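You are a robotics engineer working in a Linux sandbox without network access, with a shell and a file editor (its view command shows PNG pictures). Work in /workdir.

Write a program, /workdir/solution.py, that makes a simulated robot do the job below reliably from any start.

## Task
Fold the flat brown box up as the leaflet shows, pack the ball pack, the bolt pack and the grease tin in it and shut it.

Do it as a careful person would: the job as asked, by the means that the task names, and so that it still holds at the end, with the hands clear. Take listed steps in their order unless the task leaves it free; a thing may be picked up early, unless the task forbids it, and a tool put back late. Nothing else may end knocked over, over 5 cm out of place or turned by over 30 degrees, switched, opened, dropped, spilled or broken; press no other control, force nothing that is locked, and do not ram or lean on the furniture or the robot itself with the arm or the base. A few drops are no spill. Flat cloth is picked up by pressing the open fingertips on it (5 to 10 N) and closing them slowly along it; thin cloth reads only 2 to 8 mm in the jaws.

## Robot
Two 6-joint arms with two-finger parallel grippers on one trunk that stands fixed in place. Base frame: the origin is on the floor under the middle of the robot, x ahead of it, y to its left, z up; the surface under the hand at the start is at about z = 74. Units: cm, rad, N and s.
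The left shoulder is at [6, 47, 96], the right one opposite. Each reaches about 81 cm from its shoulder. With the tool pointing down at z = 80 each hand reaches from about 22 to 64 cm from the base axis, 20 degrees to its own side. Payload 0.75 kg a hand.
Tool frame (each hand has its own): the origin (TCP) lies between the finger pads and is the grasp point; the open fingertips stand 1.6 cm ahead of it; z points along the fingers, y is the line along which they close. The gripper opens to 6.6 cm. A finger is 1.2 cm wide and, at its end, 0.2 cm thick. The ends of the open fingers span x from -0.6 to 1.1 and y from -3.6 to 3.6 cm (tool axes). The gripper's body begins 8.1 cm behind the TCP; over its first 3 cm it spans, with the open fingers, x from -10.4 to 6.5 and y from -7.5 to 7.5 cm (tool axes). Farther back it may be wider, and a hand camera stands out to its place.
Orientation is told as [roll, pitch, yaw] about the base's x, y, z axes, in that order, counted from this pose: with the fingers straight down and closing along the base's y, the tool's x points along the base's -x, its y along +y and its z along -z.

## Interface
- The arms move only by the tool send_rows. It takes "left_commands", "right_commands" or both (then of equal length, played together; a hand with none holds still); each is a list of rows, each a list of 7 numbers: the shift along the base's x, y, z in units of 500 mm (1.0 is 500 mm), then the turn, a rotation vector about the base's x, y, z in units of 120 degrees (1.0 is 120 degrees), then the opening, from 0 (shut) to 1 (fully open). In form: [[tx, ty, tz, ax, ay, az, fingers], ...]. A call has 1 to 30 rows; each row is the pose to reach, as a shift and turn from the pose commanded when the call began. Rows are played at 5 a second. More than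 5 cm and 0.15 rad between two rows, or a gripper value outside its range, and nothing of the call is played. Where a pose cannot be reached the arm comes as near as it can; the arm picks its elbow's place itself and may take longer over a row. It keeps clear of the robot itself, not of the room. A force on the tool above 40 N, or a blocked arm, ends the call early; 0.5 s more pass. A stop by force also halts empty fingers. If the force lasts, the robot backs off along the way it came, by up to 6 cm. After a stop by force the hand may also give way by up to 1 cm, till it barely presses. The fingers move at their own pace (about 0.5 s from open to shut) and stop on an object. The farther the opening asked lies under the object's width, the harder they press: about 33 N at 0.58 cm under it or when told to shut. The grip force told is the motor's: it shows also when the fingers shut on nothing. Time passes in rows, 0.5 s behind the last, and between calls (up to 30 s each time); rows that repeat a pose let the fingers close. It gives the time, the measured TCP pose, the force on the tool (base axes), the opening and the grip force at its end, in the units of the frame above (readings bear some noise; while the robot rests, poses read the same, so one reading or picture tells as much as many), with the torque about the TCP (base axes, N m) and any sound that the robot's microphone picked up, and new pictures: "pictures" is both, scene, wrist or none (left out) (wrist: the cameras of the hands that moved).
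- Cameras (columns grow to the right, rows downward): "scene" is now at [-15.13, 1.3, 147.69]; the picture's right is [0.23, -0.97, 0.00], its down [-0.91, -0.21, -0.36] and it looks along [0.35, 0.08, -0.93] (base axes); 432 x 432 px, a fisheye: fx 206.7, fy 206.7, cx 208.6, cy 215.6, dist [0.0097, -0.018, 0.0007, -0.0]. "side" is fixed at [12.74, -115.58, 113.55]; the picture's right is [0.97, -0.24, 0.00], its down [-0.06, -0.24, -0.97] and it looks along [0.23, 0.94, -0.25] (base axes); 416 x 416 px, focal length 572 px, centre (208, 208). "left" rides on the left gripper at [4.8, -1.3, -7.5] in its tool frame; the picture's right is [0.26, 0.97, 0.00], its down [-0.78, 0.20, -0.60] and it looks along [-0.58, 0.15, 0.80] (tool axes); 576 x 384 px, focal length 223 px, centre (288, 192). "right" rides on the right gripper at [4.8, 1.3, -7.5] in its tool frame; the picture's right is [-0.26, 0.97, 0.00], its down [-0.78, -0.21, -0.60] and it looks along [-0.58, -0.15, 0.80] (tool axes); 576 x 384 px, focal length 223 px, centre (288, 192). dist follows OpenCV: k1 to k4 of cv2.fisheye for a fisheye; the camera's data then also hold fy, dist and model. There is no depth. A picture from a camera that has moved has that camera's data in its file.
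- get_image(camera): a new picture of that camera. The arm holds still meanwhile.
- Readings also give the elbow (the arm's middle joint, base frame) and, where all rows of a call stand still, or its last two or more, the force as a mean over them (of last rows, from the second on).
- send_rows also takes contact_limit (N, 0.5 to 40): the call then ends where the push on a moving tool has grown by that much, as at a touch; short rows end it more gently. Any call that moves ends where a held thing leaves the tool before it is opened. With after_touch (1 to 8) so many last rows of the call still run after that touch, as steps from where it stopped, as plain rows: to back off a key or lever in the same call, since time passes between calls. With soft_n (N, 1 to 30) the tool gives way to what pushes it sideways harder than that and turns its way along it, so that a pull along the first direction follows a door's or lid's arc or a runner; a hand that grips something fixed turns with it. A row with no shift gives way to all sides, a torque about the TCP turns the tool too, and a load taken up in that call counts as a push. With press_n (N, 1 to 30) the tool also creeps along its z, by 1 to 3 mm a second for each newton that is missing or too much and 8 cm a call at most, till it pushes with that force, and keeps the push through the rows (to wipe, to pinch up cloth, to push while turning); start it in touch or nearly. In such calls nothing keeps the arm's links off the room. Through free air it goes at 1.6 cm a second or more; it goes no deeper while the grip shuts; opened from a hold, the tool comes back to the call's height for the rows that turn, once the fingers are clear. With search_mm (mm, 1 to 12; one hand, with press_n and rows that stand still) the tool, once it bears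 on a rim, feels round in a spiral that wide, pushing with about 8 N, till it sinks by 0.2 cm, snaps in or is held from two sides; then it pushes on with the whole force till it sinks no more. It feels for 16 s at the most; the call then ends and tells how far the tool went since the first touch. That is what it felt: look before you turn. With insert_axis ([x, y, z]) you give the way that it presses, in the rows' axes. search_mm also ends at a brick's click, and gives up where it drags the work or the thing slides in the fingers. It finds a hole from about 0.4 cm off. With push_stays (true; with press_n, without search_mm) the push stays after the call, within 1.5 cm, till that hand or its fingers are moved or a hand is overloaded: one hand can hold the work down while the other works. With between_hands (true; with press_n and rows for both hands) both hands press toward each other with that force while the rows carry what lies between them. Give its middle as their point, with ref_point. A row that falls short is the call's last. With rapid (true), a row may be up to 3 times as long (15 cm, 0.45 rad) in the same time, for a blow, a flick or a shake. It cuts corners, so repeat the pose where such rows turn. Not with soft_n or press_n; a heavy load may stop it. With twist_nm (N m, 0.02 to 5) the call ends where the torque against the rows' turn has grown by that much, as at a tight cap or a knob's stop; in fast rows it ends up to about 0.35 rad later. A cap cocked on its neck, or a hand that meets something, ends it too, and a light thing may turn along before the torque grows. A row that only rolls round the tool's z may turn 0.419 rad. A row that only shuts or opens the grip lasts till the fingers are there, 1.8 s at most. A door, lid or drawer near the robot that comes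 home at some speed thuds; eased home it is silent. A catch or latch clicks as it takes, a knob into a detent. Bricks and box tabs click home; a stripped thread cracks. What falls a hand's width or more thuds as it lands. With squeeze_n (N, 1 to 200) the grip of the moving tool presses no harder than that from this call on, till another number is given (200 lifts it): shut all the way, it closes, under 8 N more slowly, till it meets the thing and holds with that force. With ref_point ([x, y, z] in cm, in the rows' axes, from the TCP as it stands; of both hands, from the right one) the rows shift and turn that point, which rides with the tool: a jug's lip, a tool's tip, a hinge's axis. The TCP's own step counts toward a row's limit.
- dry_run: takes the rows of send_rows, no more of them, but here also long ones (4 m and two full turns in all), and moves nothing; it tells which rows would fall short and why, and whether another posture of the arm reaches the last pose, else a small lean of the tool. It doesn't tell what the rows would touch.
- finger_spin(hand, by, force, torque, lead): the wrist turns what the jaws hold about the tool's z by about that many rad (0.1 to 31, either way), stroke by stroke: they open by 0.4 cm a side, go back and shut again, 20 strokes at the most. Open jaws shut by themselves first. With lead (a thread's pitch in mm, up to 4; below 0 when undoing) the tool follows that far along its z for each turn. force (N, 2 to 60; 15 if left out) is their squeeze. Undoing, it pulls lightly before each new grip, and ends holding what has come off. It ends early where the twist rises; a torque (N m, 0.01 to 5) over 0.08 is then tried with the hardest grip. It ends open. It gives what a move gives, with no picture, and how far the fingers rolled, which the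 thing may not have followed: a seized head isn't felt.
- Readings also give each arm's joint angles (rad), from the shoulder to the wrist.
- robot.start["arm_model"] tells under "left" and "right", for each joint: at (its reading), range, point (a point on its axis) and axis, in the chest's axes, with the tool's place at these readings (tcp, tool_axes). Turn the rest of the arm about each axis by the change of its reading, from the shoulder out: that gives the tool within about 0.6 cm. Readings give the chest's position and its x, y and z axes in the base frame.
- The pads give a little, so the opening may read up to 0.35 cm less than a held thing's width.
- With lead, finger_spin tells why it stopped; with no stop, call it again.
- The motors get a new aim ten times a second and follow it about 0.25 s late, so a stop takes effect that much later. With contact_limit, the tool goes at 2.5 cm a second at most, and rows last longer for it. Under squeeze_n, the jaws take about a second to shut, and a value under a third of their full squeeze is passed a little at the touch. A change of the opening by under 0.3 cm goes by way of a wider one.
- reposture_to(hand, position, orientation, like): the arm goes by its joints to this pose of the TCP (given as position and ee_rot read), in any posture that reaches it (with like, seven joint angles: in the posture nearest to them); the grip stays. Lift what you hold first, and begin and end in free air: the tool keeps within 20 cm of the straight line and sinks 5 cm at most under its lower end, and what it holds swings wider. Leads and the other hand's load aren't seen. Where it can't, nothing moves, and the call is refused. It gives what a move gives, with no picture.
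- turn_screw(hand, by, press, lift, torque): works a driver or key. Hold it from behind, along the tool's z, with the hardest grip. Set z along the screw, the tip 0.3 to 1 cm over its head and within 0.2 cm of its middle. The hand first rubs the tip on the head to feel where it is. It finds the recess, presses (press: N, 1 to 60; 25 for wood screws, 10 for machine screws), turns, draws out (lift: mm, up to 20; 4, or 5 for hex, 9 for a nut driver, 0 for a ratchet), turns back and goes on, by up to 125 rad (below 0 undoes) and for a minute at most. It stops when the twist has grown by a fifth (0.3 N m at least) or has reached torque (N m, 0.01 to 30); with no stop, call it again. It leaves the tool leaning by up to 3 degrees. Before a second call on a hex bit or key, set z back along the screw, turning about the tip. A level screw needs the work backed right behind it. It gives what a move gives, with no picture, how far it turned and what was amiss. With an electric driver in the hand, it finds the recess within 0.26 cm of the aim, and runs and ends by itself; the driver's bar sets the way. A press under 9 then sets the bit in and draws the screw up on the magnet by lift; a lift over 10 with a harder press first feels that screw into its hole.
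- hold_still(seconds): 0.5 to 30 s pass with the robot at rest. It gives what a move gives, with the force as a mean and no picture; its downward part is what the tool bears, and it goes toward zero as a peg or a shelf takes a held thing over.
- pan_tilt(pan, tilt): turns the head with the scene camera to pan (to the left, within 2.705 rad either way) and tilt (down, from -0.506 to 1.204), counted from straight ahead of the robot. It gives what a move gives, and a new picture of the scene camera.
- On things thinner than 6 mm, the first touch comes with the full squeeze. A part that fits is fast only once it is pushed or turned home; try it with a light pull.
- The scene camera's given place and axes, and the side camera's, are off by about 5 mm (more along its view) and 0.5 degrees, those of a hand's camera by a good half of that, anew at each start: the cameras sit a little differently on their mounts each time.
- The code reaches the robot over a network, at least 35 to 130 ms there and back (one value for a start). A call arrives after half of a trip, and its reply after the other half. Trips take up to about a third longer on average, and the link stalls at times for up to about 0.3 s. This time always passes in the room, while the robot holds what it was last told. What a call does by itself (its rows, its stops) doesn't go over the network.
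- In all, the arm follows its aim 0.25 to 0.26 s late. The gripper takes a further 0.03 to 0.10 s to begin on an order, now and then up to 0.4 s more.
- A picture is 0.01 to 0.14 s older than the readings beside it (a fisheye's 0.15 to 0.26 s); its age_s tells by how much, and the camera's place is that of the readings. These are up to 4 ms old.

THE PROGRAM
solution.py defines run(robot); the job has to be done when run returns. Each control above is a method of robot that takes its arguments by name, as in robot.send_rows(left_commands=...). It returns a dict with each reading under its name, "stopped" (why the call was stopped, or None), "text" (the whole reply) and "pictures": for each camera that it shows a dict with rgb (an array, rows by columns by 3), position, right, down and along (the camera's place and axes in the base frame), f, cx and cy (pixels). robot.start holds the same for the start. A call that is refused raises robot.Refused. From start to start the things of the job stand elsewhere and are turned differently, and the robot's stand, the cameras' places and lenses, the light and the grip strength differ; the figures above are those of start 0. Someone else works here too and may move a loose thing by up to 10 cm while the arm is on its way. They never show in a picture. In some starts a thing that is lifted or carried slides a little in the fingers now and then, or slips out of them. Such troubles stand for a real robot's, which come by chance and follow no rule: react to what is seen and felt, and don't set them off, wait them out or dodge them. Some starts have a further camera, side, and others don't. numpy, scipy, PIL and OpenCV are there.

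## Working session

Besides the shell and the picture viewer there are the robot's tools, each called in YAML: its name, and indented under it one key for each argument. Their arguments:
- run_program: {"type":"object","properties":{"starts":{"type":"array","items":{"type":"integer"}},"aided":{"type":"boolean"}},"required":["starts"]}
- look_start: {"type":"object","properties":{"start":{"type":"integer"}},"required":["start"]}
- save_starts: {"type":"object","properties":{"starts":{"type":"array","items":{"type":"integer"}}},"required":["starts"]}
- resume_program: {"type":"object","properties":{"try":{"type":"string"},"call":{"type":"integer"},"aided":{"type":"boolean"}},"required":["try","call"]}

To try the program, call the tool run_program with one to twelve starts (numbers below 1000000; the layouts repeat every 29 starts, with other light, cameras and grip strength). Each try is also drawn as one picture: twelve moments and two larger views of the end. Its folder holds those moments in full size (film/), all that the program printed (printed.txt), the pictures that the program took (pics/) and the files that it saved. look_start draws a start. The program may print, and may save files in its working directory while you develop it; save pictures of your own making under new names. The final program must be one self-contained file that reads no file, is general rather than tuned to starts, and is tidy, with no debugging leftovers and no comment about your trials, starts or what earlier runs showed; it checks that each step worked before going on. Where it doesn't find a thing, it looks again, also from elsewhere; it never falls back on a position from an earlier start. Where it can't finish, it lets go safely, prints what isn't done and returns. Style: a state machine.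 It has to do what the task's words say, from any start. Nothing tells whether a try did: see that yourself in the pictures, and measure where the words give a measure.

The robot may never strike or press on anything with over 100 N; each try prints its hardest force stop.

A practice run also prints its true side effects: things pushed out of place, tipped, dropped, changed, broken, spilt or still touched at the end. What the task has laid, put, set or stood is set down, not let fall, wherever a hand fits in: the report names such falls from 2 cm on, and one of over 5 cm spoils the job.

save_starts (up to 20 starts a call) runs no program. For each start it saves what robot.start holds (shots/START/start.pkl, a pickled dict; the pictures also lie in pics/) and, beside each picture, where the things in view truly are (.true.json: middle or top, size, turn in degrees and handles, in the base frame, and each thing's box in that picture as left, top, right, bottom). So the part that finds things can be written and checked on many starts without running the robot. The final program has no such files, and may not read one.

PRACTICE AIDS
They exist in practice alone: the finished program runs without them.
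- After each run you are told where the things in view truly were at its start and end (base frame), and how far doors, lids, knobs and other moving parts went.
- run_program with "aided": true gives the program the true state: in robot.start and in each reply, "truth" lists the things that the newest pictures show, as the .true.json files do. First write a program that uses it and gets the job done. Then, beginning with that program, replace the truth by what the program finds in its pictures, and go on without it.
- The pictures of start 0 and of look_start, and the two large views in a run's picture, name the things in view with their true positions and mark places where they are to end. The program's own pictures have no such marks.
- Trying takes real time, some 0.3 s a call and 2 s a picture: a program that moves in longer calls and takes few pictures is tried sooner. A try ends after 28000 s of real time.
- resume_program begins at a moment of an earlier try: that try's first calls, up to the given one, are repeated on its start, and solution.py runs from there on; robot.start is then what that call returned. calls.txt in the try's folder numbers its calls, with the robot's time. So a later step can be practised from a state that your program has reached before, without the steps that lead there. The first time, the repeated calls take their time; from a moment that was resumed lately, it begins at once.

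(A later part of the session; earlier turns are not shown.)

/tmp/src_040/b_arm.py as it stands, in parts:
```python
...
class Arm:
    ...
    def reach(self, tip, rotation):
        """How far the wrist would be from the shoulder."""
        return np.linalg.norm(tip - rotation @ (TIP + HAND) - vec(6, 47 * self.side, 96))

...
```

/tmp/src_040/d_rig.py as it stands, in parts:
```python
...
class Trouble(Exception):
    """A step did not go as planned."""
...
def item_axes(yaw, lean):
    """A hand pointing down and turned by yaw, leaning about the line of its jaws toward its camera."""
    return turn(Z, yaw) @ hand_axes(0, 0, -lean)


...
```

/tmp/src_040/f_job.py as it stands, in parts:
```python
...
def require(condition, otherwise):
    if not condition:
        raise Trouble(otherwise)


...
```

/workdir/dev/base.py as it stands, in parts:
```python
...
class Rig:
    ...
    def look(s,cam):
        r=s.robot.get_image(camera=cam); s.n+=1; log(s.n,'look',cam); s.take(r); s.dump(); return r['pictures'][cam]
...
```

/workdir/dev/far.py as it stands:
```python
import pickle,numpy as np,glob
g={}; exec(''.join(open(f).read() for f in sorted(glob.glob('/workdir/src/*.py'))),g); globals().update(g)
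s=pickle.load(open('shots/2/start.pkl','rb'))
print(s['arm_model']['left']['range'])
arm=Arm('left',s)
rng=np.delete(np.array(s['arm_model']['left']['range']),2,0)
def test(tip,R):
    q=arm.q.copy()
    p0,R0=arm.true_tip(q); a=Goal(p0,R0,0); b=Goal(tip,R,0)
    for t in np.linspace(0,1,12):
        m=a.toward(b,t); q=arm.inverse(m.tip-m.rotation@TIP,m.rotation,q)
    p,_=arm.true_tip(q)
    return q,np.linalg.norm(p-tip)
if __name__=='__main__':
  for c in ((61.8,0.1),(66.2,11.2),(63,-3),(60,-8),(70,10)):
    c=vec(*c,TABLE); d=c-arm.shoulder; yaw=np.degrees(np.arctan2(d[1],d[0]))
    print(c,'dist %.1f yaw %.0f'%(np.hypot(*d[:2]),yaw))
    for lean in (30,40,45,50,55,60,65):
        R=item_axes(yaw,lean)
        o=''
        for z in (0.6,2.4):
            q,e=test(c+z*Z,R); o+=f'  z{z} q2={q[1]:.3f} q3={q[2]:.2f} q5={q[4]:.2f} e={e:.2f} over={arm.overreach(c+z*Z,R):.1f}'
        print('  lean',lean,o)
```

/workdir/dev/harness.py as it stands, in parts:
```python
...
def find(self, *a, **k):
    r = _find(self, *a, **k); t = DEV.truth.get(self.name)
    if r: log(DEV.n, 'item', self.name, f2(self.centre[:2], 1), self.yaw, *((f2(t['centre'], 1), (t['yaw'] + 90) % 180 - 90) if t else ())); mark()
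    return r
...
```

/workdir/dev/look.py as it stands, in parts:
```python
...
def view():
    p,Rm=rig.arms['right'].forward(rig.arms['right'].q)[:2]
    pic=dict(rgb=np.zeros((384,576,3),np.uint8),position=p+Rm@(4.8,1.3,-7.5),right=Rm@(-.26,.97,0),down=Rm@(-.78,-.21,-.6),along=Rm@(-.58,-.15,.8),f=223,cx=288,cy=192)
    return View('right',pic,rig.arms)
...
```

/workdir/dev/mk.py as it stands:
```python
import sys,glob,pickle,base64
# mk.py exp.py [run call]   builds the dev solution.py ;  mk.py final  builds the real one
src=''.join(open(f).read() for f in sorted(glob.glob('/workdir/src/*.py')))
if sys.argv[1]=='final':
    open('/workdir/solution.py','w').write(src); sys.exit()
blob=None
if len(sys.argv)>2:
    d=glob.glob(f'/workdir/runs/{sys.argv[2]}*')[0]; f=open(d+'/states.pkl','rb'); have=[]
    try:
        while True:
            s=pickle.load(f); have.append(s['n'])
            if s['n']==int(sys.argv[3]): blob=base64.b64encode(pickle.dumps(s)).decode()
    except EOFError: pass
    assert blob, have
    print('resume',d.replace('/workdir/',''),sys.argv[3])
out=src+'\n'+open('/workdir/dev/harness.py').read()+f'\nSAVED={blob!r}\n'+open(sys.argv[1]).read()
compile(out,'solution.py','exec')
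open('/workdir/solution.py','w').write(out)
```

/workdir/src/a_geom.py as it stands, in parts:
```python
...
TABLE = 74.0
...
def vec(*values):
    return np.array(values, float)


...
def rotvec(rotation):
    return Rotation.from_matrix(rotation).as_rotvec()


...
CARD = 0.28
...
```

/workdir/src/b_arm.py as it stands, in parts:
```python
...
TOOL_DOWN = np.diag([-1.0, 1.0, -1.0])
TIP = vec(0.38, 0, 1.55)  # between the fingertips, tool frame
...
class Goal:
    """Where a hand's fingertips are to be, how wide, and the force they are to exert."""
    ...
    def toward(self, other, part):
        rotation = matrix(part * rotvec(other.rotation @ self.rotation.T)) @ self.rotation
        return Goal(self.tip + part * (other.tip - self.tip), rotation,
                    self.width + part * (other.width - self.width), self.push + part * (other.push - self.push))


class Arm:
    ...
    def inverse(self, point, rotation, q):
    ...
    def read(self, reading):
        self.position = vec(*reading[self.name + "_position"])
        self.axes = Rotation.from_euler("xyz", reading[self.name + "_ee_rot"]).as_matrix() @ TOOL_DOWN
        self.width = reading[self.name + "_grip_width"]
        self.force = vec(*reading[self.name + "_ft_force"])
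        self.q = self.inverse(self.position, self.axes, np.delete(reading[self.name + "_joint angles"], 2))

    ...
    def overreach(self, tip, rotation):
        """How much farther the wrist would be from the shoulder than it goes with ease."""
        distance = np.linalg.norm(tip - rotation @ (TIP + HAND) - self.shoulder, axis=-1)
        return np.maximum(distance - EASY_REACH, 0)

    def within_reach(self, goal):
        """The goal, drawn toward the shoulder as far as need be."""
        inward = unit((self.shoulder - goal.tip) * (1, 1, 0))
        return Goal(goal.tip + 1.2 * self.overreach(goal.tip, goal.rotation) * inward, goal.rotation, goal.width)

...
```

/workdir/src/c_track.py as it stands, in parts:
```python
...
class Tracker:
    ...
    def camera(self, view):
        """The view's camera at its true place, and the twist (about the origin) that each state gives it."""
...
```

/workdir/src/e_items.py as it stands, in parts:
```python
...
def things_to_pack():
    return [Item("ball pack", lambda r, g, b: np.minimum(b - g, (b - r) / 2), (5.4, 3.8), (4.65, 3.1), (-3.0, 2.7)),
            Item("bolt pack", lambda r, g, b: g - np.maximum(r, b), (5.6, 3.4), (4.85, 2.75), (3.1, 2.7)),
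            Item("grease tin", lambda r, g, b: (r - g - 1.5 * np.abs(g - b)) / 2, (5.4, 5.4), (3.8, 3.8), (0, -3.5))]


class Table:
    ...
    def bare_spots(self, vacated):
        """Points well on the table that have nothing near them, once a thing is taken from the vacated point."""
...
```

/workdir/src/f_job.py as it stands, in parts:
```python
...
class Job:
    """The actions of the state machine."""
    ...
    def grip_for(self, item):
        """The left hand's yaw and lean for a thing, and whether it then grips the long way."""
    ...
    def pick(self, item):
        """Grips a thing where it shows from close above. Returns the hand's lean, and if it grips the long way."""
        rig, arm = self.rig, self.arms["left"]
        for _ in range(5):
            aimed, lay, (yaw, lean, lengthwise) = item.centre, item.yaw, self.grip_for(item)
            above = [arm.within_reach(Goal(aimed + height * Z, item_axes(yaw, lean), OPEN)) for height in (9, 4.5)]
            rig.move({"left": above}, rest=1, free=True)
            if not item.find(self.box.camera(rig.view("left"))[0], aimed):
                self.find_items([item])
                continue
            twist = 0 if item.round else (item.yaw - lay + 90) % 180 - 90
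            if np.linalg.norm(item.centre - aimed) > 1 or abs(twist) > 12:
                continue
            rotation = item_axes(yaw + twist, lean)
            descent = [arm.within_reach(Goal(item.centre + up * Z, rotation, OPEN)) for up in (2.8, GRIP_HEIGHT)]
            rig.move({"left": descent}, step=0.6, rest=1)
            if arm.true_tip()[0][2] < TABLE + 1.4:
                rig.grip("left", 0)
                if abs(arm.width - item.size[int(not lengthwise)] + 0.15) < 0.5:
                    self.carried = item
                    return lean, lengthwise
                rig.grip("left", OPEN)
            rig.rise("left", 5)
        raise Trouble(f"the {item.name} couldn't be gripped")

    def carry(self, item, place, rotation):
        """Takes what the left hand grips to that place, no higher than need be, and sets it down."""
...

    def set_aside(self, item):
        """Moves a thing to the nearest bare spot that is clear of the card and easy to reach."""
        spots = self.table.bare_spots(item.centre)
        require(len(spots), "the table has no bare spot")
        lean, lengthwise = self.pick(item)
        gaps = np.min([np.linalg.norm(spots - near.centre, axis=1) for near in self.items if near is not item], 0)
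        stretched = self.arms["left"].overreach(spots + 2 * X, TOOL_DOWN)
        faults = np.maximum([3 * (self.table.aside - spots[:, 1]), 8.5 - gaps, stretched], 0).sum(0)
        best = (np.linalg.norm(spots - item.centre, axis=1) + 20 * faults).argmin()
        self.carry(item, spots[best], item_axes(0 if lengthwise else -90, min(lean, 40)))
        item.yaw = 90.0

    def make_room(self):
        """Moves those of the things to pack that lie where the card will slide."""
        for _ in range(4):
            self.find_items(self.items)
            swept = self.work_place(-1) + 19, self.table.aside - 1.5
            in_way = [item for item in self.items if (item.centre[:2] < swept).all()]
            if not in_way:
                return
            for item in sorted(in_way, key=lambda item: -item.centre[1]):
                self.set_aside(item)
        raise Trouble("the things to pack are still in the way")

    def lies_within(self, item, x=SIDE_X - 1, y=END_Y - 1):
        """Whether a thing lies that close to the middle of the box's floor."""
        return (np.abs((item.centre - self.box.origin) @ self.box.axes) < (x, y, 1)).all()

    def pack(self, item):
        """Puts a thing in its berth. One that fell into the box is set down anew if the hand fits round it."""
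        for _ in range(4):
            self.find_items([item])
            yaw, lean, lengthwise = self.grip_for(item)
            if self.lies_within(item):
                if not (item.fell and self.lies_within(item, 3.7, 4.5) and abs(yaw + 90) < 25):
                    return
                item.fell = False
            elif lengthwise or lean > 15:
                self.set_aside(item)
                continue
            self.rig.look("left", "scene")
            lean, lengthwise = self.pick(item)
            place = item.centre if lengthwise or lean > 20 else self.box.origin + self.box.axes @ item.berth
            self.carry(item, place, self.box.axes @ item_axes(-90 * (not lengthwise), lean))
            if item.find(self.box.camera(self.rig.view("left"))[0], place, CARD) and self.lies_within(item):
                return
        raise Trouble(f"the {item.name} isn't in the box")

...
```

```bash
cd /workdir && grep -v "^      est" runs/075_start136/log.txt | cut -c1-210 | head -70
```

```text
== pack the bolt pack 321 t=630
322 t=632 |l [3.80 23.13 20.93] d[-0.06 -0.05 -0.07] e0.5 F[3 -1 -2] w0.01
324 t=634 |l [4.08 10.29 21.05] d[-0.00 0.10 0.05] e0.5 F[-5 6 -2] w0.01
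326 t=638 |l [-7.95 17.06 21.07] d[0.09 0.09 0.07] e0.3 F[4 -4 0] w0.01
327 item bolt pack [62.1 -0.0] 38.0 [61.8 0.1 75.0] 37.0
328 t=643 |l [24.26 -4.77 4.32] d[-0.18 -0.26 -0.18] e0.9 F[-8 5 2] w6.57
329 item bolt pack [61.8 0.0] 38.0 [61.8 0.1 75.0] 37.0
330 t=645 |l [24.09 -4.21 0.54] d[0.01 0.16 -0.06] e0.6 F[-6 3 5] w6.57
331 t=646 |l [24.13 -4.23 0.52] d[0.05 0.14 -0.08] e0.4 F[-7 3 3] w5.50
331 CARRY bolt pack [61.8 0.0] 38.0 (-52.0, 50, True) -> [48.0 25.2]
332   ! left hand out of reach, approached as far as the arm can: row 8 (row 8: the arm can't take that pose from this posture; short by 1.4 cm and 0.052 rad)
332 STOP a hand fell short
332 t=649 |l [19.49 3.91 3.42] d[0.00 0.00 0.00] e0.0 F[4 -2 -4] w5.50
== TROUBLE pack the bolt pack 332 a hand fell short
332 CARRY bolt pack [61.8 0.0] 38.0 (-52.0, 50, True) -> [61.8 0.0]
333 t=652 |l [24.16 -4.54 3.90] d[0.01 -0.12 0.50] e0.7 F[-9 7 2] w5.50
334 t=653 |l [24.16 -4.55 3.90] d[0.00 -0.01 -0.00] e0.0 F[-8 8 3] w5.50
335 t=656 |l [24.03 -4.52 0.71] d[-0.11 -0.09 0.11] e0.4 F[-3 4 3] w5.50
336 t=657 |l [23.97 -4.52 0.54] d[-0.18 -0.10 -0.06] e0.2 F[-7 5 5] w6.59
337 t=659 |l [24.26 -4.67 6.33] d[0.12 -0.25 0.43] e0.8 F[7 -7 -3] w6.59
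338 t=661 |l [24.23 -4.62 6.35] d[-0.03 0.05 0.02] e0.1 F[8 -8 -4] w6.59
339 t=662 |l [22.69 -3.22 9.36] d[0.22 0.15 0.01] e0.3 F[9 -7 -2] w6.59
340 t=664 |l [20.51 0.51 16.06] d[0.11 -0.08 0.06] e0.1 F[7 -7 -2] w6.59
341 t=666 |r [0.38 -20.20 23.46] d[-0.00 -0.01 0.04] e0.1 F[-0 0 -0] w6.60
342 t=667 |r [0.22 -21.08 27.03] d[-0.14 -0.01 -0.27] e0.2 F[-0 0 -3] w6.60
343 t=668 |r [-1.48 -24.96 27.28] d[0.09 0.15 -0.01] e0.2 F[4 4 2] w6.60
344 t=673 |l [-2.40 25.18 22.16] d[-0.23 0.11 0.16] e0.5 F[5 -3 1] w6.59 |r [-1.14 -42.95 22.00] d[-0.14 -0.04 -0.00] e0.5 F[4 2 1] w6.60
345 see scene 1 est[37.7 4.9] -0.7 T[37.7 5.0 74.1] -1 FS=91/90 NS=91/90 FFE=90/90 NFE=90/90 FBE=85/86 NBE=85/86 FW=90/90 WT=89/89 IW=90/90 BW=41/37 lid=-2/-0 FWG=67/68 NWG=69/68 flap=85/82
345 search -> 1.0
346 t=677 |l [-2.20 17.13 19.86] d[0.02 0.15 -0.14] e0.4 F[0 1 1] w6.59 |r [0.14 -18.23 23.86] d[-0.09 -0.23 -0.14] e0.6 F[-4 -4 -2] w6.60
348 see left 1 est[37.8 5.0] -1.3 T[37.7 5.0 74.1] -1 FS=91/90 NS=91/90 FFE=90/90 NFE=90/90 FBE=85/86 NBE=85/86 FW=90/90 WT=89/89 IW=90/90 BW=41/37 lid=-2/-0 FWG=67/68 NWG=69/68 flap=85/82
348 see right 1 est[37.7 4.9] -1.5 T[37.7 5.0 74.1] -1 FS=91/90 NS=91/90 FFE=90/90 NFE=90/90 FBE=85/86 NBE=85/86 FW=90/90 WT=90/89 IW=89/90 BW=41/37 lid=-2/-0 FWG=67/68 NWG=69/68 flap=84/82
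== pack the bolt pack 348 t=677
349 t=681 |l [3.78 23.07 21.10] d[0.06 -0.15 0.10] e0.4 F[-2 2 1] w0.01
351 t=684 |l [3.85 10.37 21.02] d[-0.20 0.14 0.02] e0.4 F[-7 4 -1] w0.01
353 t=688 |l [-7.97 16.74 20.96] d[0.16 -0.17 -0.04] e0.4 F[4 -3 -1] w0.01
354 item bolt pack [62.4 -0.2] 54.0 [62.0 0.0 75.0] 54.0
355 t=692 |l [24.70 -4.49 4.42] d[-0.14 -0.04 -0.08] e0.4 F[-7 6 2] w6.57
356 item bolt pack [62.0 -0.3] 54.0 [62.0 0.0 75.0] 54.0
357 t=694 |l [24.57 -4.22 0.51] d[0.18 0.30 -0.09] e0.4 F[-6 7 3] w6.57
358 t=696 |l [24.58 -4.27 0.53] d[0.20 0.25 -0.07] e0.5 F[-4 4 1] w5.50
358 CARRY bolt pack [62.0 -0.3] 54.0 (-36.0, 50, True) -> [48.0 25.2]
359 t=701 |l [9.87 20.54 3.31] d[0.08 -0.03 -0.09] e0.4 F[3 -3 -2] w5.50
360 t=702 |l [9.83 20.58 3.36] d[-0.04 0.04 0.05] e0.0 F[4 -3 -3] w5.50
361 t=704 |l [9.70 20.70 0.62] d[-0.09 0.12 0.02] e0.4 F[-2 -0 3] w5.50
362 t=706 |l [9.57 20.77 0.51] d[-0.22 0.20 -0.09] e1.0 F[-4 2 1] w6.60
363 t=707 |l [9.78 20.69 6.01] d[-0.00 0.12 0.11] e0.4 F[3 -3 -4] w6.60
364 t=711 |l [3.74 23.35 20.90] d[0.02 0.13 -0.10] e0.5 F[-5 2 -0] w0.02
365 item bolt pack [48.2 25.6] -90.0 [48.1 25.5 75.0] -90.0
367 see left -1 est[37.7 4.9] -1.5 T[37.7 5.0 74.1] -1 FS=91/90 NS=91/90 FFE=90/90 NFE=90/90 FBE=85/86 NBE=85/86 FW=90/90 WT=90/89 IW=89/90 BW=41/37 lid=-2/-0 FWG=67/68 NWG=69/68 flap=84/82
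367 see scene 1 est[37.7 4.9] -0.8 T[37.7 5.0 74.1] -1 FS=91/90 NS=91/90 FFE=90/90 NFE=90/90 FBE=85/86 NBE=85/86 FW=91/90 WT=90/89 IW=90/90 BW=40/37 lid=-2/-0 FWG=67/68 NWG=69/68 flap=85/82
368 t=714 |l [10.20 20.75 4.82] d[0.08 -0.09 0.32] e0.8 F[0 0 2] w6.59
369 item bolt pack [48.2 25.6] -90.0 [48.1 25.5 75.0] -90.0
370 t=717 |l [10.00 20.78 0.64] d[-0.12 -0.06 0.04] e0.4 F[1 -0 3] w6.59
371 t=718 |l [10.09 20.80 0.57] d[-0.04 -0.04 -0.03] e0.5 F[2 -1 5] w3.27
371 CARRY bolt pack [48.2 25.6] -90.0 (-90.0, 0, False) -> [40.9 7.6]
372 t=723 |l [2.86 2.66 3.75] d[-0.24 -0.04 0.07] e0.1 F[1 -0 1] w3.27
373 t=724 |l [2.81 2.69 3.54] d[-0.05 0.03 -0.21] e0.3 F[-1 2 2] w3.27
374 t=726 |l [3.13 2.67 0.90] d[0.03 -0.03 0.02] e0.1 F[-4 5 6] w3.27
375 t=728 |l [2.89 2.97 0.28] d[-0.21 0.27 -0.60] e1.0 F[-4 2 2] w4.71
376 t=730 |l [3.30 2.80 10.01] d[0.20 0.10 -0.39] e0.3 F[0 -1 -3] w4.71
377 item bolt pack [40.9 7.5] -90.0 [40.8 7.5 75.3] -90.0
378 peek scene est[37.7 4.9] -0.8 T[37.7 5.0 74.1] -1 FS=91/90 NS=91/90 FFE=90/90 NFE=90/90 FBE=85/86 NBE=85/86 FW=91/90 WT=90/89 IW=90/90 BW=40/37 lid=-2/-0 FWG=67/68 NWG=69/68 flap=85/82
== pack the grease tin 378 t=730
379 t=732 |l [3.93 23.07 21.16] d[-0.01 -0.09 0.16] e0.2 F[5 -4 0] w0.03
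380 item grease tin [56.6 25.3] 0.0 [56.4 25.4 75.0] -30.0
382 see left -1 est[37.7 4.9] -0.8 T[37.7 5.0 74.1] -1 FS=91/90 NS=91/90 FFE=90/90 NFE=90/90 FBE=85/86 NBE=85/86 FW=91/90 WT=90/89 IW=90/90 BW=40/37 lid=-2/-0 FWG=67/68 NWG=69/68 flap=85/82
382 see scene 1 est[37.7 4.9] -0.9 T[37.7 5.0 74.1] -1 FS=91/90 NS=91/90 FFE=90/90 NFE=90/90 FBE=85/86 NBE=85/86 FW=91/90 WT=90/89 IW=90/90 BW=40/37 lid=-2/-0 FWG=68/68 NWG=69/68 flap=85/82
383 t=736 |l [18.41 20.55 4.58] d[-0.10 -0.12 0.08] e0.4 F[1 -0 1] w6.58
384 item grease tin [56.6 25.3] 0.0 [56.4 25.4 75.0] -30.0
```

```bash
cd /workdir && cat > dev/far3.py <<'EOF'
import sys; sys.path.insert(0,'/workdir/dev')
from far import *
def path(c,yaw,lean,to,yaw2,lean2):
    a=Goal(vec(*c,TABLE+3.4),item_axes(yaw,lean),0); b=Goal(vec(*to,TABLE+3.4),item_axes(yaw2,lean2),0)
    q,e=test(a.tip,a.rotation); n=int(np.linalg.norm(b.tip-a.tip)/1.8)+1; Q=[q]
    for t in np.linspace(0,1,8*n+1)[1:]:
        m=a.toward(b,t); q=arm.inverse(m.tip-m.rotation@TIP,m.rotation,q); Q.append(q)
    Q=np.array(Q)[::8]
    return 'q4 %.2f..%.2f  min|q5| %.2f  max dq4 %.2f'%(Q[0,3],Q[-1,3],np.abs(Q[:,4]).min(),np.abs(np.diff(Q[:,3])).max())
for a in (((61.8,0),-52,50,(48,25.2),0,40),((62,-.3),-36,50,(48,25.2),0,40),((61.8,0),-52,50,(48,25.2),-90,40),((53,-.5),-44,30,(48,25.2),0,30),((66.2,11.4),-50,40,(56,25),-90,40),((66.1,19.1),-10,30,(56,25),-90,30),((56.6,10),-30,15,(56.8,25),-90,15),((66.1,11.1),-30,40,(56,25),-90,40),((66.1,11.1),-50,40,(56,25),0,40)):
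    print(a,path(*a))
EOF
python3 dev/far3.py
```

```text
[[-3.05433, 3.05433], [-1.81514, 1.22173], [0.0, 0.0], [0.03491, 3.10669], [-3.05433, 3.05433], [-1.8326, 2.19911], [-3.05433, 3.05433]]
((61.8, 0), -52, 50, (48, 25.2), 0, 40) q4 0.60..-1.61  min|q5| 0.05  max dq4 0.95
((62, -0.3), -36, 50, (48, 25.2), 0, 40) q4 -0.25..-1.61  min|q5| 0.21  max dq4 0.19
((61.8, 0), -52, 50, (48, 25.2), -90, 40) q4 0.60..0.98  min|q5| 0.36  max dq4 0.17
((53, -0.5), -44, 30, (48, 25.2), 0, 30) q4 -0.02..-0.90  min|q5| 0.37  max dq4 0.07
((66.2, 11.4), -50, 40, (56, 25), -90, 40) q4 0.47..0.85  min|q5| 0.61  max dq4 0.11
((66.1, 19.1), -10, 30, (56, 25), -90, 30) q4 -0.24..0.63  min|q5| 0.54  max dq4 0.23
((56.6, 10), -30, 15, (56.8, 25), -90, 15) q4 -0.04..0.29  min|q5| 0.93  max dq4 0.05
((66.1, 11.1), -30, 40, (56, 25), -90, 40) q4 -0.03..0.85  min|q5| 0.41  max dq4 0.25
((66.1, 11.1), -50, 40, (56, 25), 0, 40) q4 0.47..-1.29  min|q5| 0.19  max dq4 0.37
```

```bash
cd /workdir && cat > dev/far4.py <<'EOF'
import sys; sys.path.insert(0,'/workdir/dev')
from far import *
class J: arms={'left':arm}
def dq(c,yaw,lean,to,yaw2,lean2):
    a=Goal(vec(*c,TABLE+3.4),item_axes(yaw,lean),0); a=arm.within_reach(a); b=Goal(vec(*to,TABLE+3.4),item_axes(yaw2,lean2),0)
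    q,e=test(a.tip,a.rotation); n=int(np.linalg.norm(b.tip-a.tip)/1.8)+1; 
    n=max(n,int(np.linalg.norm(rotvec(b.rotation@a.rotation.T))/0.125)+1); Q=[q]
    for t in np.linspace(0,1,3*n+1)[1:]:
        m=a.toward(b,t); q=arm.inverse(m.tip-m.rotation@TIP,m.rotation,q); Q.append(q)
    Q=np.array(Q)[::3]
    return np.abs(np.diff(Q[:,3])).max()
it=things_to_pack()[1]
for c in ((61.8,0),(66,11),(70,14),(56,-4),(60,5)):
    print(c,'%.1f'%np.hypot(c[0]-6,c[1]-47))
    for lay in range(-90,90,15):
        it.centre,it.yaw=vec(*c,TABLE),lay
        yaw,lean,lw=Job.grip_for(J,it)
        print('   lay',lay,'grip',yaw,lean,lw,'over %.1f'%arm.overreach(it.centre,item_axes(yaw,lean)),' ->0: %.2f  ->-90: %.2f'%tuple(dq(c,yaw,lean,(49,25),y2,min(lean,40)) for y2 in (0,-90)))
EOF
python3 dev/far4.py
```

```text
[[-3.05433, 3.05433], [-1.81514, 1.22173], [0.0, 0.0], [0.03491, 3.10669], [-3.05433, 3.05433], [-1.8326, 2.19911], [-3.05433, 3.05433]]
(61.8, 0) 73.0
   lay -90 grip -70 50 False over 2.4  ->0: 1.06  ->-90: 0.05
   lay -75 grip -55 50 False over 0.4  ->0: 0.97  ->-90: 0.13
   lay -60 grip -60 50 False over 1.0  ->0: 0.06  ->-90: 0.10
   lay -45 grip -45 50 False over 0.0  ->0: 0.39  ->-90: 0.25
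   lay -30 grip -30 50 False over 0.1  ->0: 0.13  ->-90: 0.54
   lay -15 grip -35 50 False over 0.0  ->0: 0.18  ->-90: 0.43
   lay 0 grip -20 50 False over 1.0  ->0: 0.09  ->-90: 1.22
   lay 15 grip -75 50 True over 3.3  ->0: 0.89  ->-90: 0.04
   lay 30 grip -60 50 True over 1.0  ->0: 0.06  ->-90: 0.10
   lay 45 grip -45 50 True over 0.0  ->0: 0.39  ->-90: 0.25
   lay 60 grip -30 50 True over 0.1  ->0: 0.13  ->-90: 0.54
   lay 75 grip -15 50 True over 1.7  ->0: 0.07  ->-90: 1.93
(66, 11) 70.0
   lay -90 grip 0 50 True over 0.0  ->0: 0.06  ->-90: 0.21
   lay -75 grip -55 45 False over 0.0  ->0: 1.53  ->-90: 0.08
   lay -60 grip -60 45 False over 0.2  ->0: 1.43  ->-90: 0.07
   lay -45 grip -45 40 False over 0.0  ->0: 0.38  ->-90: 0.13
   lay -30 grip -30 40 False over 0.0  ->0: 0.19  ->-90: 0.21
   lay -15 grip -15 40 False over 0.0  ->0: 0.10  ->-90: 0.35
   lay 0 grip 0 50 False over 0.0  ->0: 0.06  ->-90: 0.21
   lay 15 grip -5 45 False over 0.0  ->0: 0.07  ->-90: 0.86
   lay 30 grip -60 45 True over 0.2  ->0: 1.43  ->-90: 0.07
   lay 45 grip -45 40 True over 0.0  ->0: 0.38  ->-90: 0.13
   lay 60 grip -30 40 True over 0.0  ->0: 0.19  ->-90: 0.21
   lay 75 grip -15 40 True over 0.0  ->0: 0.10  ->-90: 0.35
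(70, 14) 72.0
   lay -90 grip 0 50 True over 1.1  ->0: 0.07  ->-90: 2.07
   lay -75 grip -55 50 False over 1.1  ->0: 1.52  ->-90: 0.06
   lay -60 grip -40 50 False over 0.0  ->0: 1.07  ->-90: 0.17
   lay -45 grip -45 50 False over 0.0  ->0: 0.51  ->-90: 0.12
   lay -30 grip -30 45 False over 0.0  ->0: 0.24  ->-90: 0.22
   lay -15 grip -15 50 False over 0.0  ->0: 0.13  ->-90: 0.77
   lay 0 grip 0 50 False over 1.1  ->0: 0.07  ->-90: 2.07
   lay 15 grip -5 50 False over 0.3  ->0: 0.08  ->-90: 1.07
   lay 30 grip -60 50 True over 2.0  ->0: 1.08  ->-90: 0.04
   lay 45 grip -45 50 True over 0.0  ->0: 0.51  ->-90: 0.12
   lay 60 grip -30 45 True over 0.0  ->0: 0.24  ->-90: 0.22
   lay 75 grip -15 50 True over 0.0  ->0: 0.13  ->-90: 0.77
(56, -4) 71.4
   lay -90 grip -70 50 False over 0.1  ->0: 1.26  ->-90: 0.07
   lay -75 grip -75 50 False over 0.8  ->0: 0.95  ->-90: 0.05
   lay -60 grip -60 45 False over 0.0  ->0: 0.48  ->-90: 0.12
   lay -45 grip -45 45 False over 0.0  ->0: 0.18  ->-90: 0.22
   lay -30 grip -30 45 False over 0.0  ->0: 0.09  ->-90: 0.44
   lay -15 grip -15 50 False over 1.0  ->0: 0.05  ->-90: 0.86
   lay 0 grip -20 50 False over 0.2  ->0: 0.07  ->-90: 0.69
   lay 15 grip -75 50 True over 0.8  ->0: 0.95  ->-90: 0.05
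   lay 30 grip -60 45 True over 0.0  ->0: 0.48  ->-90: 0.12
   lay 45 grip -45 45 True over 0.0  ->0: 0.18  ->-90: 0.22
   lay 60 grip -30 45 True over 0.0  ->0: 0.09  ->-90: 0.44
   lay 75 grip -15 50 True over 1.0  ->0: 0.05  ->-90: 0.86
(60, 5) 68.4
   lay -90 grip -70 40 False over 0.1  ->0: 1.08  ->-90: 0.06
   lay -75 grip -75 45 False over 0.1  ->0: 2.16  ->-90: 0.04
   lay -60 grip -60 35 False over 0.1  ->0: 0.26  ->-90: 0.07
   lay -45 grip -45 35 False over 0.0  ->0: 0.16  ->-90: 0.12
   lay -30 grip -30 35 False over 0.0  ->0: 0.09  ->-90: 0.18
   lay -15 grip -15 35 False over 0.1  ->0: 0.08  ->-90: 0.26
   lay 0 grip 0 45 False over 0.2  ->0: 0.08  ->-90: 1.67
   lay 15 grip -5 40 False over 0.2  ->0: 0.09  ->-90: 0.62
   lay 30 grip -60 35 True over 0.1  ->0: 0.26  ->-90: 0.07
   lay 45 grip -45 35 True over 0.0  ->0: 0.16  ->-90: 0.12
   lay 60 grip -30 35 True over 0.0  ->0: 0.09  ->-90: 0.18
   lay 75 grip -15 35 True over 0.1  ->0: 0.08  ->-90: 0.26
```

```bash
cd /workdir && python3 - <<'EOF'
p='src/f_job.py'; s=open(p).read()
s=s.replace('''        """Grips a thing where it shows from close above. Returns the hand's lean, and if it grips the long way."""''','''        """Grips a thing where it shows from close above. Returns the grip, as grip_for does."""''')
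s=s.replace('''                    return lean, lengthwise
''','''                    return yaw, lean, lengthwise
''')
a=s.index('    def set_aside'); b=s.index('    def make_room')
s=s[:a]+'''    def set_aside(self, item, yaw, lean):
        """Takes a thing, gripped with this yaw and lean, to a bare spot that is clear of the card and easy to reach."""
        spots = self.table.bare_spots(item.centre)
        require(len(spots), "the table has no bare spot")
        gaps = np.min([np.linalg.norm(spots - near.centre, axis=1) for near in self.items if near is not item], 0)
        stretched = self.arms["left"].overreach(spots + 2 * X, TOOL_DOWN)
        faults = np.maximum([3 * (self.table.aside - spots[:, 1]), 8.5 - gaps, stretched], 0).sum(0)
        best = (np.linalg.norm(spots - item.centre, axis=1) + 20 * faults).argmin()
        yaw = 0 if lean > 30 and yaw > -38 else -90  # the way on which the wrist needn't pass through straight
        self.carry(item, spots[best], item_axes(yaw, min(lean, 40)))

'''+s[b:]
s=s.replace('''                self.set_aside(item)
        raise Trouble("the things''','''                self.set_aside(item, *self.pick(item)[:2])
        raise Trouble("the things''')
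a=s.index('            yaw, lean, lengthwise = self.grip_for(item)\n            if self.lies_within'); b=s.index('            if item.find(self.box.camera(self.rig.view("left"))[0], place, CARD)')
s=s[:a]+'''            if self.lies_within(item):
                if not (item.fell and self.lies_within(item, 3.7, 4.5) and abs(self.grip_for(item)[0] + 90) < 25):
                    return
                item.fell = False
            self.rig.look("left", "scene")
            yaw, lean, lengthwise = self.pick(item)
            if lengthwise or lean > 15:
                self.set_aside(item, yaw, lean)
                continue
            place = self.box.origin + self.box.axes @ item.berth
            self.carry(item, place, self.box.axes @ item_axes(-90, lean))
'''+s[b:]
open(p,'w').write(s)
EOF
sed -n 126,228p src/f_job.py; awk 'length>120{print FILENAME": "FNR}' src/*.py
```

```text
    # -------------------------------------------------------- moving the things to pack

    def grip_for(self, item):
        """The left hand's yaw and lean for a thing, and whether it then grips the long way."""
        options = []
        turns = dict.fromkeys(range(-90, 1, 15), 0) if item.round else {0: 0, 90: 30, 20: 28, -20: 28}
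        for (askew, awkward), lean in product(turns.items(), range(0, 55, 5)):
            yaw = askew if item.round else (item.yaw + askew + 125) % 180 - 125
            stretched = self.arms["left"].overreach(item.centre, item_axes(yaw, lean))
            options.append((20 * stretched + lean + awkward + abs(yaw + 90) / 50, yaw, lean, askew == 90))
        return min(options)[1:]

    def pick(self, item):
        """Grips a thing where it shows from close above. Returns the grip, as grip_for does."""
        rig, arm = self.rig, self.arms["left"]
        for _ in range(5):
            aimed, lay, (yaw, lean, lengthwise) = item.centre, item.yaw, self.grip_for(item)
            above = [arm.within_reach(Goal(aimed + height * Z, item_axes(yaw, lean), OPEN)) for height in (9, 4.5)]
            rig.move({"left": above}, rest=1, free=True)
            if not item.find(self.box.camera(rig.view("left"))[0], aimed):
                self.find_items([item])
                continue
            twist = 0 if item.round else (item.yaw - lay + 90) % 180 - 90
            if np.linalg.norm(item.centre - aimed) > 1 or abs(twist) > 12:
                continue
            rotation = item_axes(yaw + twist, lean)
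            descent = [arm.within_reach(Goal(item.centre + up * Z, rotation, OPEN)) for up in (2.8, GRIP_HEIGHT)]
            rig.move({"left": descent}, step=0.6, rest=1)
            if arm.true_tip()[0][2] < TABLE + 1.4:
                rig.grip("left", 0)
                if abs(arm.width - item.size[int(not lengthwise)] + 0.15) < 0.5:
                    self.carried = item
                    return yaw, lean, lengthwise
                rig.grip("left", OPEN)
            rig.rise("left", 5)
        raise Trouble(f"the {item.name} couldn't be gripped")

    def carry(self, item, place, rotation):
        """Takes what the left hand grips to that place, no higher than need be, and sets it down."""
        rig, arm = self.rig, self.arms["left"]
        start, end, held = arm.present(), Goal(place + GRIP_HEIGHT * Z, rotation, 0), arm.width
        count = int(np.linalg.norm(end.tip - start.tip) / 1.8)
        path = [start.toward(end, part) for part in np.linspace(0, 1, count + 2)]
        for goal in path:
            beside_box = (np.abs((goal.tip - self.box.origin) @ self.box.axes)[:2] - (SIDE_X, END_Y)).max()
            goal.tip[2] = TABLE + GRIP_HEIGHT + np.clip(OVER_WALL + 5 - beside_box, OVER_THINGS, OVER_WALL)
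        item.fell = True
        over_place = Goal(end.tip + OVER_THINGS * Z, rotation, 0)
        rig.move({"left": path + [path[-1], over_place]}, step=2.6, rest=1, free=True, laden=True)
        rig.grip("left", 0)
        require(abs(arm.width - held) < 1, f"the {item.name} slipped")
        descent = [Goal(end.tip + above * Z, rotation, 0, -down * Z) for above, down in ((1, 0), (0, 0), (0, 3))]
        rig.move({"left": descent}, step=0.5, rest=1)
        rig.grip("left", min(held + 1.4, OPEN))
        rig.rise("left", path[-1].tip[2] - end.tip[2] + 2.5)
        item.centre, item.fell, self.carried = place, False, None

    def set_aside(self, item, yaw, lean):
        """Takes a thing, gripped with this yaw and lean, to a bare spot that is clear of the card and easy to reach."""
        spots = self.table.bare_spots(item.centre)
        require(len(spots), "the table has no bare spot")
        gaps = np.min([np.linalg.norm(spots - near.centre, axis=1) for near in self.items if near is not item], 0)
        stretched = self.arms["left"].overreach(spots + 2 * X, TOOL_DOWN)
        faults = np.maximum([3 * (self.table.aside - spots[:, 1]), 8.5 - gaps, stretched], 0).sum(0)
        best = (np.linalg.norm(spots - item.centre, axis=1) + 20 * faults).argmin()
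        yaw = 0 if lean > 30 and yaw > -38 else -90  # the way on which the wrist needn't pass through straight
        self.carry(item, spots[best], item_axes(yaw, min(lean, 40)))

    def make_room(self):
        """Moves those of the things to pack that lie where the card will slide."""
        for _ in range(4):
            self.find_items(self.items)
            swept = self.work_place(-1) + 19, self.table.aside - 1.5
            in_way = [item for item in self.items if (item.centre[:2] < swept).all()]
            if not in_way:
                return
            for item in sorted(in_way, key=lambda item: -item.centre[1]):
                self.set_aside(item, *self.pick(item)[:2])
        raise Trouble("the things to pack are still in the way")

    def lies_within(self, item, x=SIDE_X - 1, y=END_Y - 1):
        """Whether a thing lies that close to the middle of the box's floor."""
        return (np.abs((item.centre - self.box.origin) @ self.box.axes) < (x, y, 1)).all()

    def pack(self, item):
        """Puts a thing in its berth. One that fell into the box is set down anew if the hand fits round it."""
        for _ in range(4):
            self.find_items([item])
            if self.lies_within(item):
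                if not (item.fell and self.lies_within(item, 3.7, 4.5) and abs(self.grip_for(item)[0] + 90) < 25):
                    return
                item.fell = False
            self.rig.look("left", "scene")
            yaw, lean, lengthwise = self.pick(item)
            if lengthwise or lean > 15:
                self.set_aside(item, yaw, lean)
                continue
            place = self.box.origin + self.box.axes @ item.berth
            self.carry(item, place, self.box.axes @ item_axes(-90, lean))
            if item.find(self.box.camera(self.rig.view("left"))[0], place, CARD) and self.lies_within(item):
                return
        raise Trouble(f"the {item.name} isn't in the box")
```

```bash
cd /workdir && python3 dev/mk.py dev/full.py && python3 dev/fake.py 20 2>&1 | tail -8
```

```text
== lock its tabs 181 t=362; == raise the lid 194 t=381; == fold the near wing 216 t=436;  right box flap=0.6
== fold the far wing 226 t=463;  right box flap=0.6
== fold the flap 236 t=490;  right box flap=0.1 right box lid=0.1
== pack the ball pack 249 t=526;  left joints=[ 26.  65.  48.  29.  33. -43.]
== pack the bolt pack 276 t=569; == pack the grease tin 290 t=596; == tip the lid over 304 t=620;  right box flap=0.2 right box lid=0.2
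== tuck in the wings 317 t=649;  left box near wing=1.5 right box far wing=1.5
== tuck in the flap 329 t=673; == press the lid shut 337 t=688;  gap=2.5
== take the hands away and see that it stays shut 342 t=704; END 345 t=715 est[37.5 -4.0] 0.0 FS=90 NS=90 FFE=90 NFE=90 F;
```

run_program:
  starts: [165,166,168,169,172,146,148,150,153,155,157,160]
  aided: true

```text
start 165: the program ran to its end; ended at 749 s after 422 calls; force stops 0; side effects: none; picture: runs/076_start165/film.png
truly, at the start (base frame, cm): flat brown box middle [43.7, -23.2, 74.1], turned 156.0 degrees; ball pack middle [66.2, 11.2, 75.0], turned 110.0 degrees; flat brown box inside top [43.7, -23.4, 74.3], turned 156.0 degrees; bolt pack middle [52.9, -0.8, 75.0], turned 49.0 degrees; grease tin middle [56.5, 10.2, 75.0], turned -149.0 degrees; flat brown box right front ear middle [37.8, -8.8, 74.1], turned to -0.0 degrees (shut 90.0, open 0.0); flat brown box right side middle [33.4, -18.6, 74.1], turned to -0.0 degrees (shut 90.0, open 0.0); flat brown box inner wall middle [50.5, -7.9, 74.1], turned to -0.0 degrees (shut 90.0, open 0.0); flat brown box wall top middle [49.3, -10.6, 74.1], turned to -0.0 degrees (shut 90.0, open 0.0); flat brown box front wall middle [48.1, -13.3, 74.1], turned to -0.0 degrees (shut 90.0, open 0.0); flat brown box right back ear middle [29.0, -28.4, 74.1], turned to 0.0 degrees (shut 90.0, open 0.0); flat brown box back wall middle [39.3, -33.1, 74.1], turned to -0.0 degrees (shut 90.0, open 0.0); flat brown box right lid wing middle [25.7, -38.7, 74.1], turned to 0.0 degrees (shut 90.0, open 0.0); flat brown box left side middle [54.1, -27.8, 74.1], turned to -0.0 degrees (shut 90.0, open 0.0); flat brown box lid middle [35.2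, -42.5, 74.1], turned to -0.0 degrees (shut 90.0, open 0.0); flat brown box left front ear middle [58.4, -18.0, 74.1], turned to -0.0 degrees (shut 90.0, open 0.0)
truly, at the end (base frame, cm): flat brown box middle [37.9, -2.9, 74.1], turned -174.0 degrees; ball pack middle [34.7, -0.5, 75.3], turned 97.0 degrees; flat brown box inside top [37.9, -3.0, 74.3], turned -174.0 degrees; bolt pack middle [40.8, 0.3, 75.3], turned -83.0 degrees; grease tin middle [38.4, -6.5, 75.3], turned 171.0 degrees; flat brown box wall top middle [37.1, 4.9, 79.5], turned to 88.0 degrees (shut 90.0, open 0.0); flat brown box front wall middle [37.1, 5.3, 76.8], turned to 89.5 degrees (shut 90.0, open 0.0); flat brown box left front ear middle [42.8, 5.5, 76.8], turned to 89.6 degrees (shut 90.0, open 0.0); flat brown box inner wall middle [37.1, 4.6, 76.9], turned to 91.2 degrees (shut 90.0, open 0.0); flat brown box lid flap middle [37.2, 4.2, 76.6], turned to 88.2 degrees (shut 90.0, open 0.0); flat brown box right front ear middle [31.4, 4.3, 76.8], turned to 89.6 degrees (shut 90.0, open 0.0); flat brown box right back ear middle [33.0, -11.2, 76.8], turned to 90.0 degrees (shut 90.0, open 0.0); flat brown box back wall middle [38.8, -11.0, 76.8], turned to 90.4 degrees (shut 90.0, open 0.0); flat brown box left back ear middle [44.4, -10.0, 76.8], turned to 90.0 degrees (shut 90.0, open 0.0); flat brown box lid middle [38.0, -3.3, 79.1], turned to 92.0 degrees (shut 90.0, open 0.0); flat brown box left lid wing middle [46.2, -2.2, 77.1], turned to 88.0 degrees (shut 90.0, open 0.0)
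truly, parts that move: flat brown box right front ear turns from 90 (shut) to 0 (open) degrees: -0 at the start, -51 to 144.8 on the way, 89.6 at the end; flat brown box right side turns from 90 (shut) to 0 (open) degrees: -0 at the start, -0.5 to 152.5 on the way, 89.5 at the end; flat brown box inner wall turns from 90 (shut) to 0 (open) degrees: -0 at the start, -0 to 109.7 on the way, 91.2 at the end; flat brown box wall top turns from 90 (shut) to 0 (open) degrees: -0 at the start, -0.3 to 96.8 on the way, 88 at the end; flat brown box front wall turns from 90 (shut) to 0 (open) degrees: -0 at the start, -0.3 to 90.4 on the way, 89.5 at the end; flat brown box right back ear turns from 90 (shut) to 0 (open) degrees: 0 at the start, -50.9 to 144.9 on the way, 90 at the end; flat brown box back wall turns from 90 (shut) to 0 (open) degrees: -0 at the start, -0.9 to 90.5 on the way, 90.4 at the end; flat brown box right lid wing turns from 90 (shut) to 0 (open) degrees: 0 at the start, 0 to 116.1 on the way, 88 at the end
Trouble in 'pack the ball pack': stopped in row 8 (left hand): the held thing left the tool; the commanded pose is now the measured one
The box is folded, packed and shut.

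start 166: the program ran to its end; ended at 698 s after 375 calls; force stops 0; side effects: none; picture: runs/076_start166/film.png
truly, at the start (base frame, cm): flat brown box middle [43.5, -19.5, 74.1], turned 161.0 degrees; ball pack middle [44.4, 12.3, 75.0], turned 61.0 degrees; flat brown box inside top [43.4, -19.7, 74.3], turned 161.0 degrees; bolt pack middle [51.4, 23.3, 75.0], turned -80.0 degrees; grease tin middle [54.1, 11.0, 75.0], turned -128.0 degrees; flat brown box right side middle [32.8, -15.9, 74.1], turned to -0.0 degrees (shut 90.0, open 0.0); flat brown box right front ear middle [36.3, -5.7, 74.1], turned to -0.0 degrees (shut 90.0, open 0.0); flat brown box right back ear middle [29.3, -26.0, 74.2], turned to 0.0 degrees (shut 90.0, open 0.0); flat brown box front wall middle [47.0, -9.3, 74.1], turned to -0.0 degrees (shut 90.0, open 0.0); flat brown box back wall middle [40.0, -29.8, 74.1], turned to -0.0 degrees (shut 90.0, open 0.0); flat brown box wall top middle [47.9, -6.5, 74.1], turned to 0.0 degrees (shut 90.0, open 0.0); flat brown box inner wall middle [48.9, -3.7, 74.1], turned to 0.0 degrees (shut 90.0, open 0.0); flat brown box right lid wing middle [26.8, -36.5, 74.1], turned to 0.0 degrees (shut 90.0, open 0.0); flat brown box left side middle [54.2, -23.2, 74.1], turned to -0.0 degrees (shut 90.0, open 0.0); flat brown box lid middle [36.6, -39.5, 74.1], turned to 0.0 degrees (shut 90.0, open 0.0); flat brown box left front ear middle [57.6, -13.0, 74.1], turned to -0.0 degrees (shut 90.0, open 0.0)
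truly, at the end (base frame, cm): flat brown box middle [38.8, -2.9, 74.1], turned -170.0 degrees; ball pack middle [35.6, -0.7, 75.3], turned 98.0 degrees; flat brown box inside top [38.8, -3.1, 74.3], turned -170.0 degrees; bolt pack middle [41.8, 0.4, 75.3], turned -80.0 degrees; grease tin middle [39.6, -6.4, 75.3], turned -150.0 degrees; flat brown box wall top middle [37.4, 4.8, 79.5], turned to 88.9 degrees (shut 90.0, open 0.0); flat brown box front wall middle [37.4, 5.2, 76.8], turned to 89.5 degrees (shut 90.0, open 0.0); flat brown box left front ear middle [43.1, 5.8, 76.8], turned to 89.6 degrees (shut 90.0, open 0.0); flat brown box right back ear middle [34.5, -11.6, 76.8], turned to 90.0 degrees (shut 90.0, open 0.0); flat brown box inner wall middle [37.5, 4.5, 76.8], turned to 90.3 degrees (shut 90.0, open 0.0); flat brown box lid flap middle [37.6, 4.1, 76.6], turned to 88.2 degrees (shut 90.0, open 0.0); flat brown box back wall middle [40.2, -10.9, 76.8], turned to 90.4 degrees (shut 90.0, open 0.0); flat brown box right front ear middle [31.8, 3.9, 76.8], turned to 89.6 degrees (shut 90.0, open 0.0); flat brown box left back ear middle [45.8, -9.6, 76.8], turned to 90.0 degrees (shut 90.0, open 0.0); flat brown box lid middle [38.9, -3.4, 79.1], turned to 92.0 degrees (shut 90.0, open 0.0); flat brown box right lid wing middle [30.7, -4.5, 77.1], turned to 88.0 degrees (shut 90.0, open 0.0)
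truly, parts that move: flat brown box right side turns from 90 (shut) to 0 (open) degrees: -0 at the start, -0 to 154 on the way, 89.7 at the end; flat brown box right front ear turns from 90 (shut) to 0 (open) degrees: -0 at the start, -56.1 to 144.7 on the way, 89.6 at the end; flat brown box right back ear turns from 90 (shut) to 0 (open) degrees: 0 at the start, -56 to 145.5 on the way, 90 at the end; flat brown box front wall turns from 90 (shut) to 0 (open) degrees: -0 at the start, -0.4 to 90.5 on the way, 89.5 at the end; flat brown box back wall turns from 90 (shut) to 0 (open) degrees: -0 at the start, -1.1 to 90.5 on the way, 90.4 at the end; flat brown box wall top turns from 90 (shut) to 0 (open) degrees: 0 at the start, -0.2 to 97.2 on the way, 88.9 at the end; flat brown box inner wall turns from 90 (shut) to 0 (open) degrees: 0 at the start, 0 to 108.9 on the way, 90.3 at the end; flat brown box right lid wing turns from 90 (shut) to 0 (open) degrees: 0 at the start, 0 to 117 on the way, 88 at the end
The box is folded, packed and shut.

start 168: the program ran to its end; ended at 691 s after 376 calls; force stops 0; side effects: none; picture: runs/076_start168/film.png
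truly, at the start (base frame, cm): flat brown box middle [39.8, -19.7, 74.1], turned 176.0 degrees; ball pack middle [29.0, 14.4, 75.0], turned 83.0 degrees; flat brown box inside top [39.8, -19.9, 74.3], turned 176.0 degrees; bolt pack middle [55.1, 12.4, 75.0], turned -121.0 degrees; grease tin middle [44.1, 22.3, 75.0], turned 108.0 degrees; flat brown box right front ear middle [29.2, -8.2, 74.1], turned to -0.0 degrees (shut 90.0, open 0.0); flat brown box right side middle [28.5, -19.0, 74.1], turned to -0.0 degrees (shut 90.0, open 0.0); flat brown box front wall middle [40.5, -8.9, 74.1], turned to -0.0 degrees (shut 90.0, open 0.0); flat brown box wall top middle [40.7, -5.9, 74.1], turned to -0.0 degrees (shut 90.0, open 0.0); flat brown box inner wall middle [40.9, -3.0, 74.1], turned to -0.0 degrees (shut 90.0, open 0.0); flat brown box right back ear middle [27.8, -29.7, 74.1], turned to 0.0 degrees (shut 90.0, open 0.0); flat brown box back wall middle [39.1, -30.5, 74.1], turned to -0.0 degrees (shut 90.0, open 0.0); flat brown box left front ear middle [51.7, -9.7, 74.1], turned to -0.0 degrees (shut 90.0, open 0.0); flat brown box left side middle [51.1, -20.4, 74.1], turned to -0.0 degrees (shut 90.0, open 0.0); leaflet middle [64.4, -18.7, 87.3], turned -92.0 degrees; flat brown box left back ear middle [50.4, -31.2, 74.1], turned to 0.0 degrees (shut 90.0, open 0.0)
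truly, at the end (base frame, cm): flat brown box middle [37.8, -3.6, 74.1], turned -174.0 degrees; ball pack middle [34.7, -1.3, 75.3], turned 96.0 degrees; flat brown box inside top [37.8, -3.8, 74.3], turned -174.0 degrees; bolt pack middle [40.5, -0.7, 75.3], turned 94.0 degrees; grease tin middle [38.4, -7.2, 75.3], turned 106.0 degrees; flat brown box wall top middle [37.0, 4.2, 79.5], turned to 88.5 degrees (shut 90.0, open 0.0); flat brown box front wall middle [36.9, 4.5, 76.8], turned to 89.5 degrees (shut 90.0, open 0.0); flat brown box right back ear middle [32.9, -12.0, 76.8], turned to 90.0 degrees (shut 90.0, open 0.0); flat brown box back wall middle [38.7, -11.7, 76.8], turned to 90.4 degrees (shut 90.0, open 0.0); flat brown box left front ear middle [42.7, 4.8, 76.8], turned to 89.6 degrees (shut 90.0, open 0.0); flat brown box inner wall middle [37.0, 3.8, 76.9], turned to 90.7 degrees (shut 90.0, open 0.0); flat brown box lid flap middle [37.0, 3.5, 76.6], turned to 88.2 degrees (shut 90.0, open 0.0); flat brown box right front ear middle [31.3, 3.6, 76.8], turned to 89.6 degrees (shut 90.0, open 0.0); flat brown box left back ear middle [44.3, -10.8, 76.8], turned to 90.0 degrees (shut 90.0, open 0.0); leaflet middle [64.4, -18.7, 87.3], turned -92.0 degrees; flat brown box lid middle [37.9, -4.1, 79.1], turned to 92.0 degrees (shut 90.0, open 0.0)
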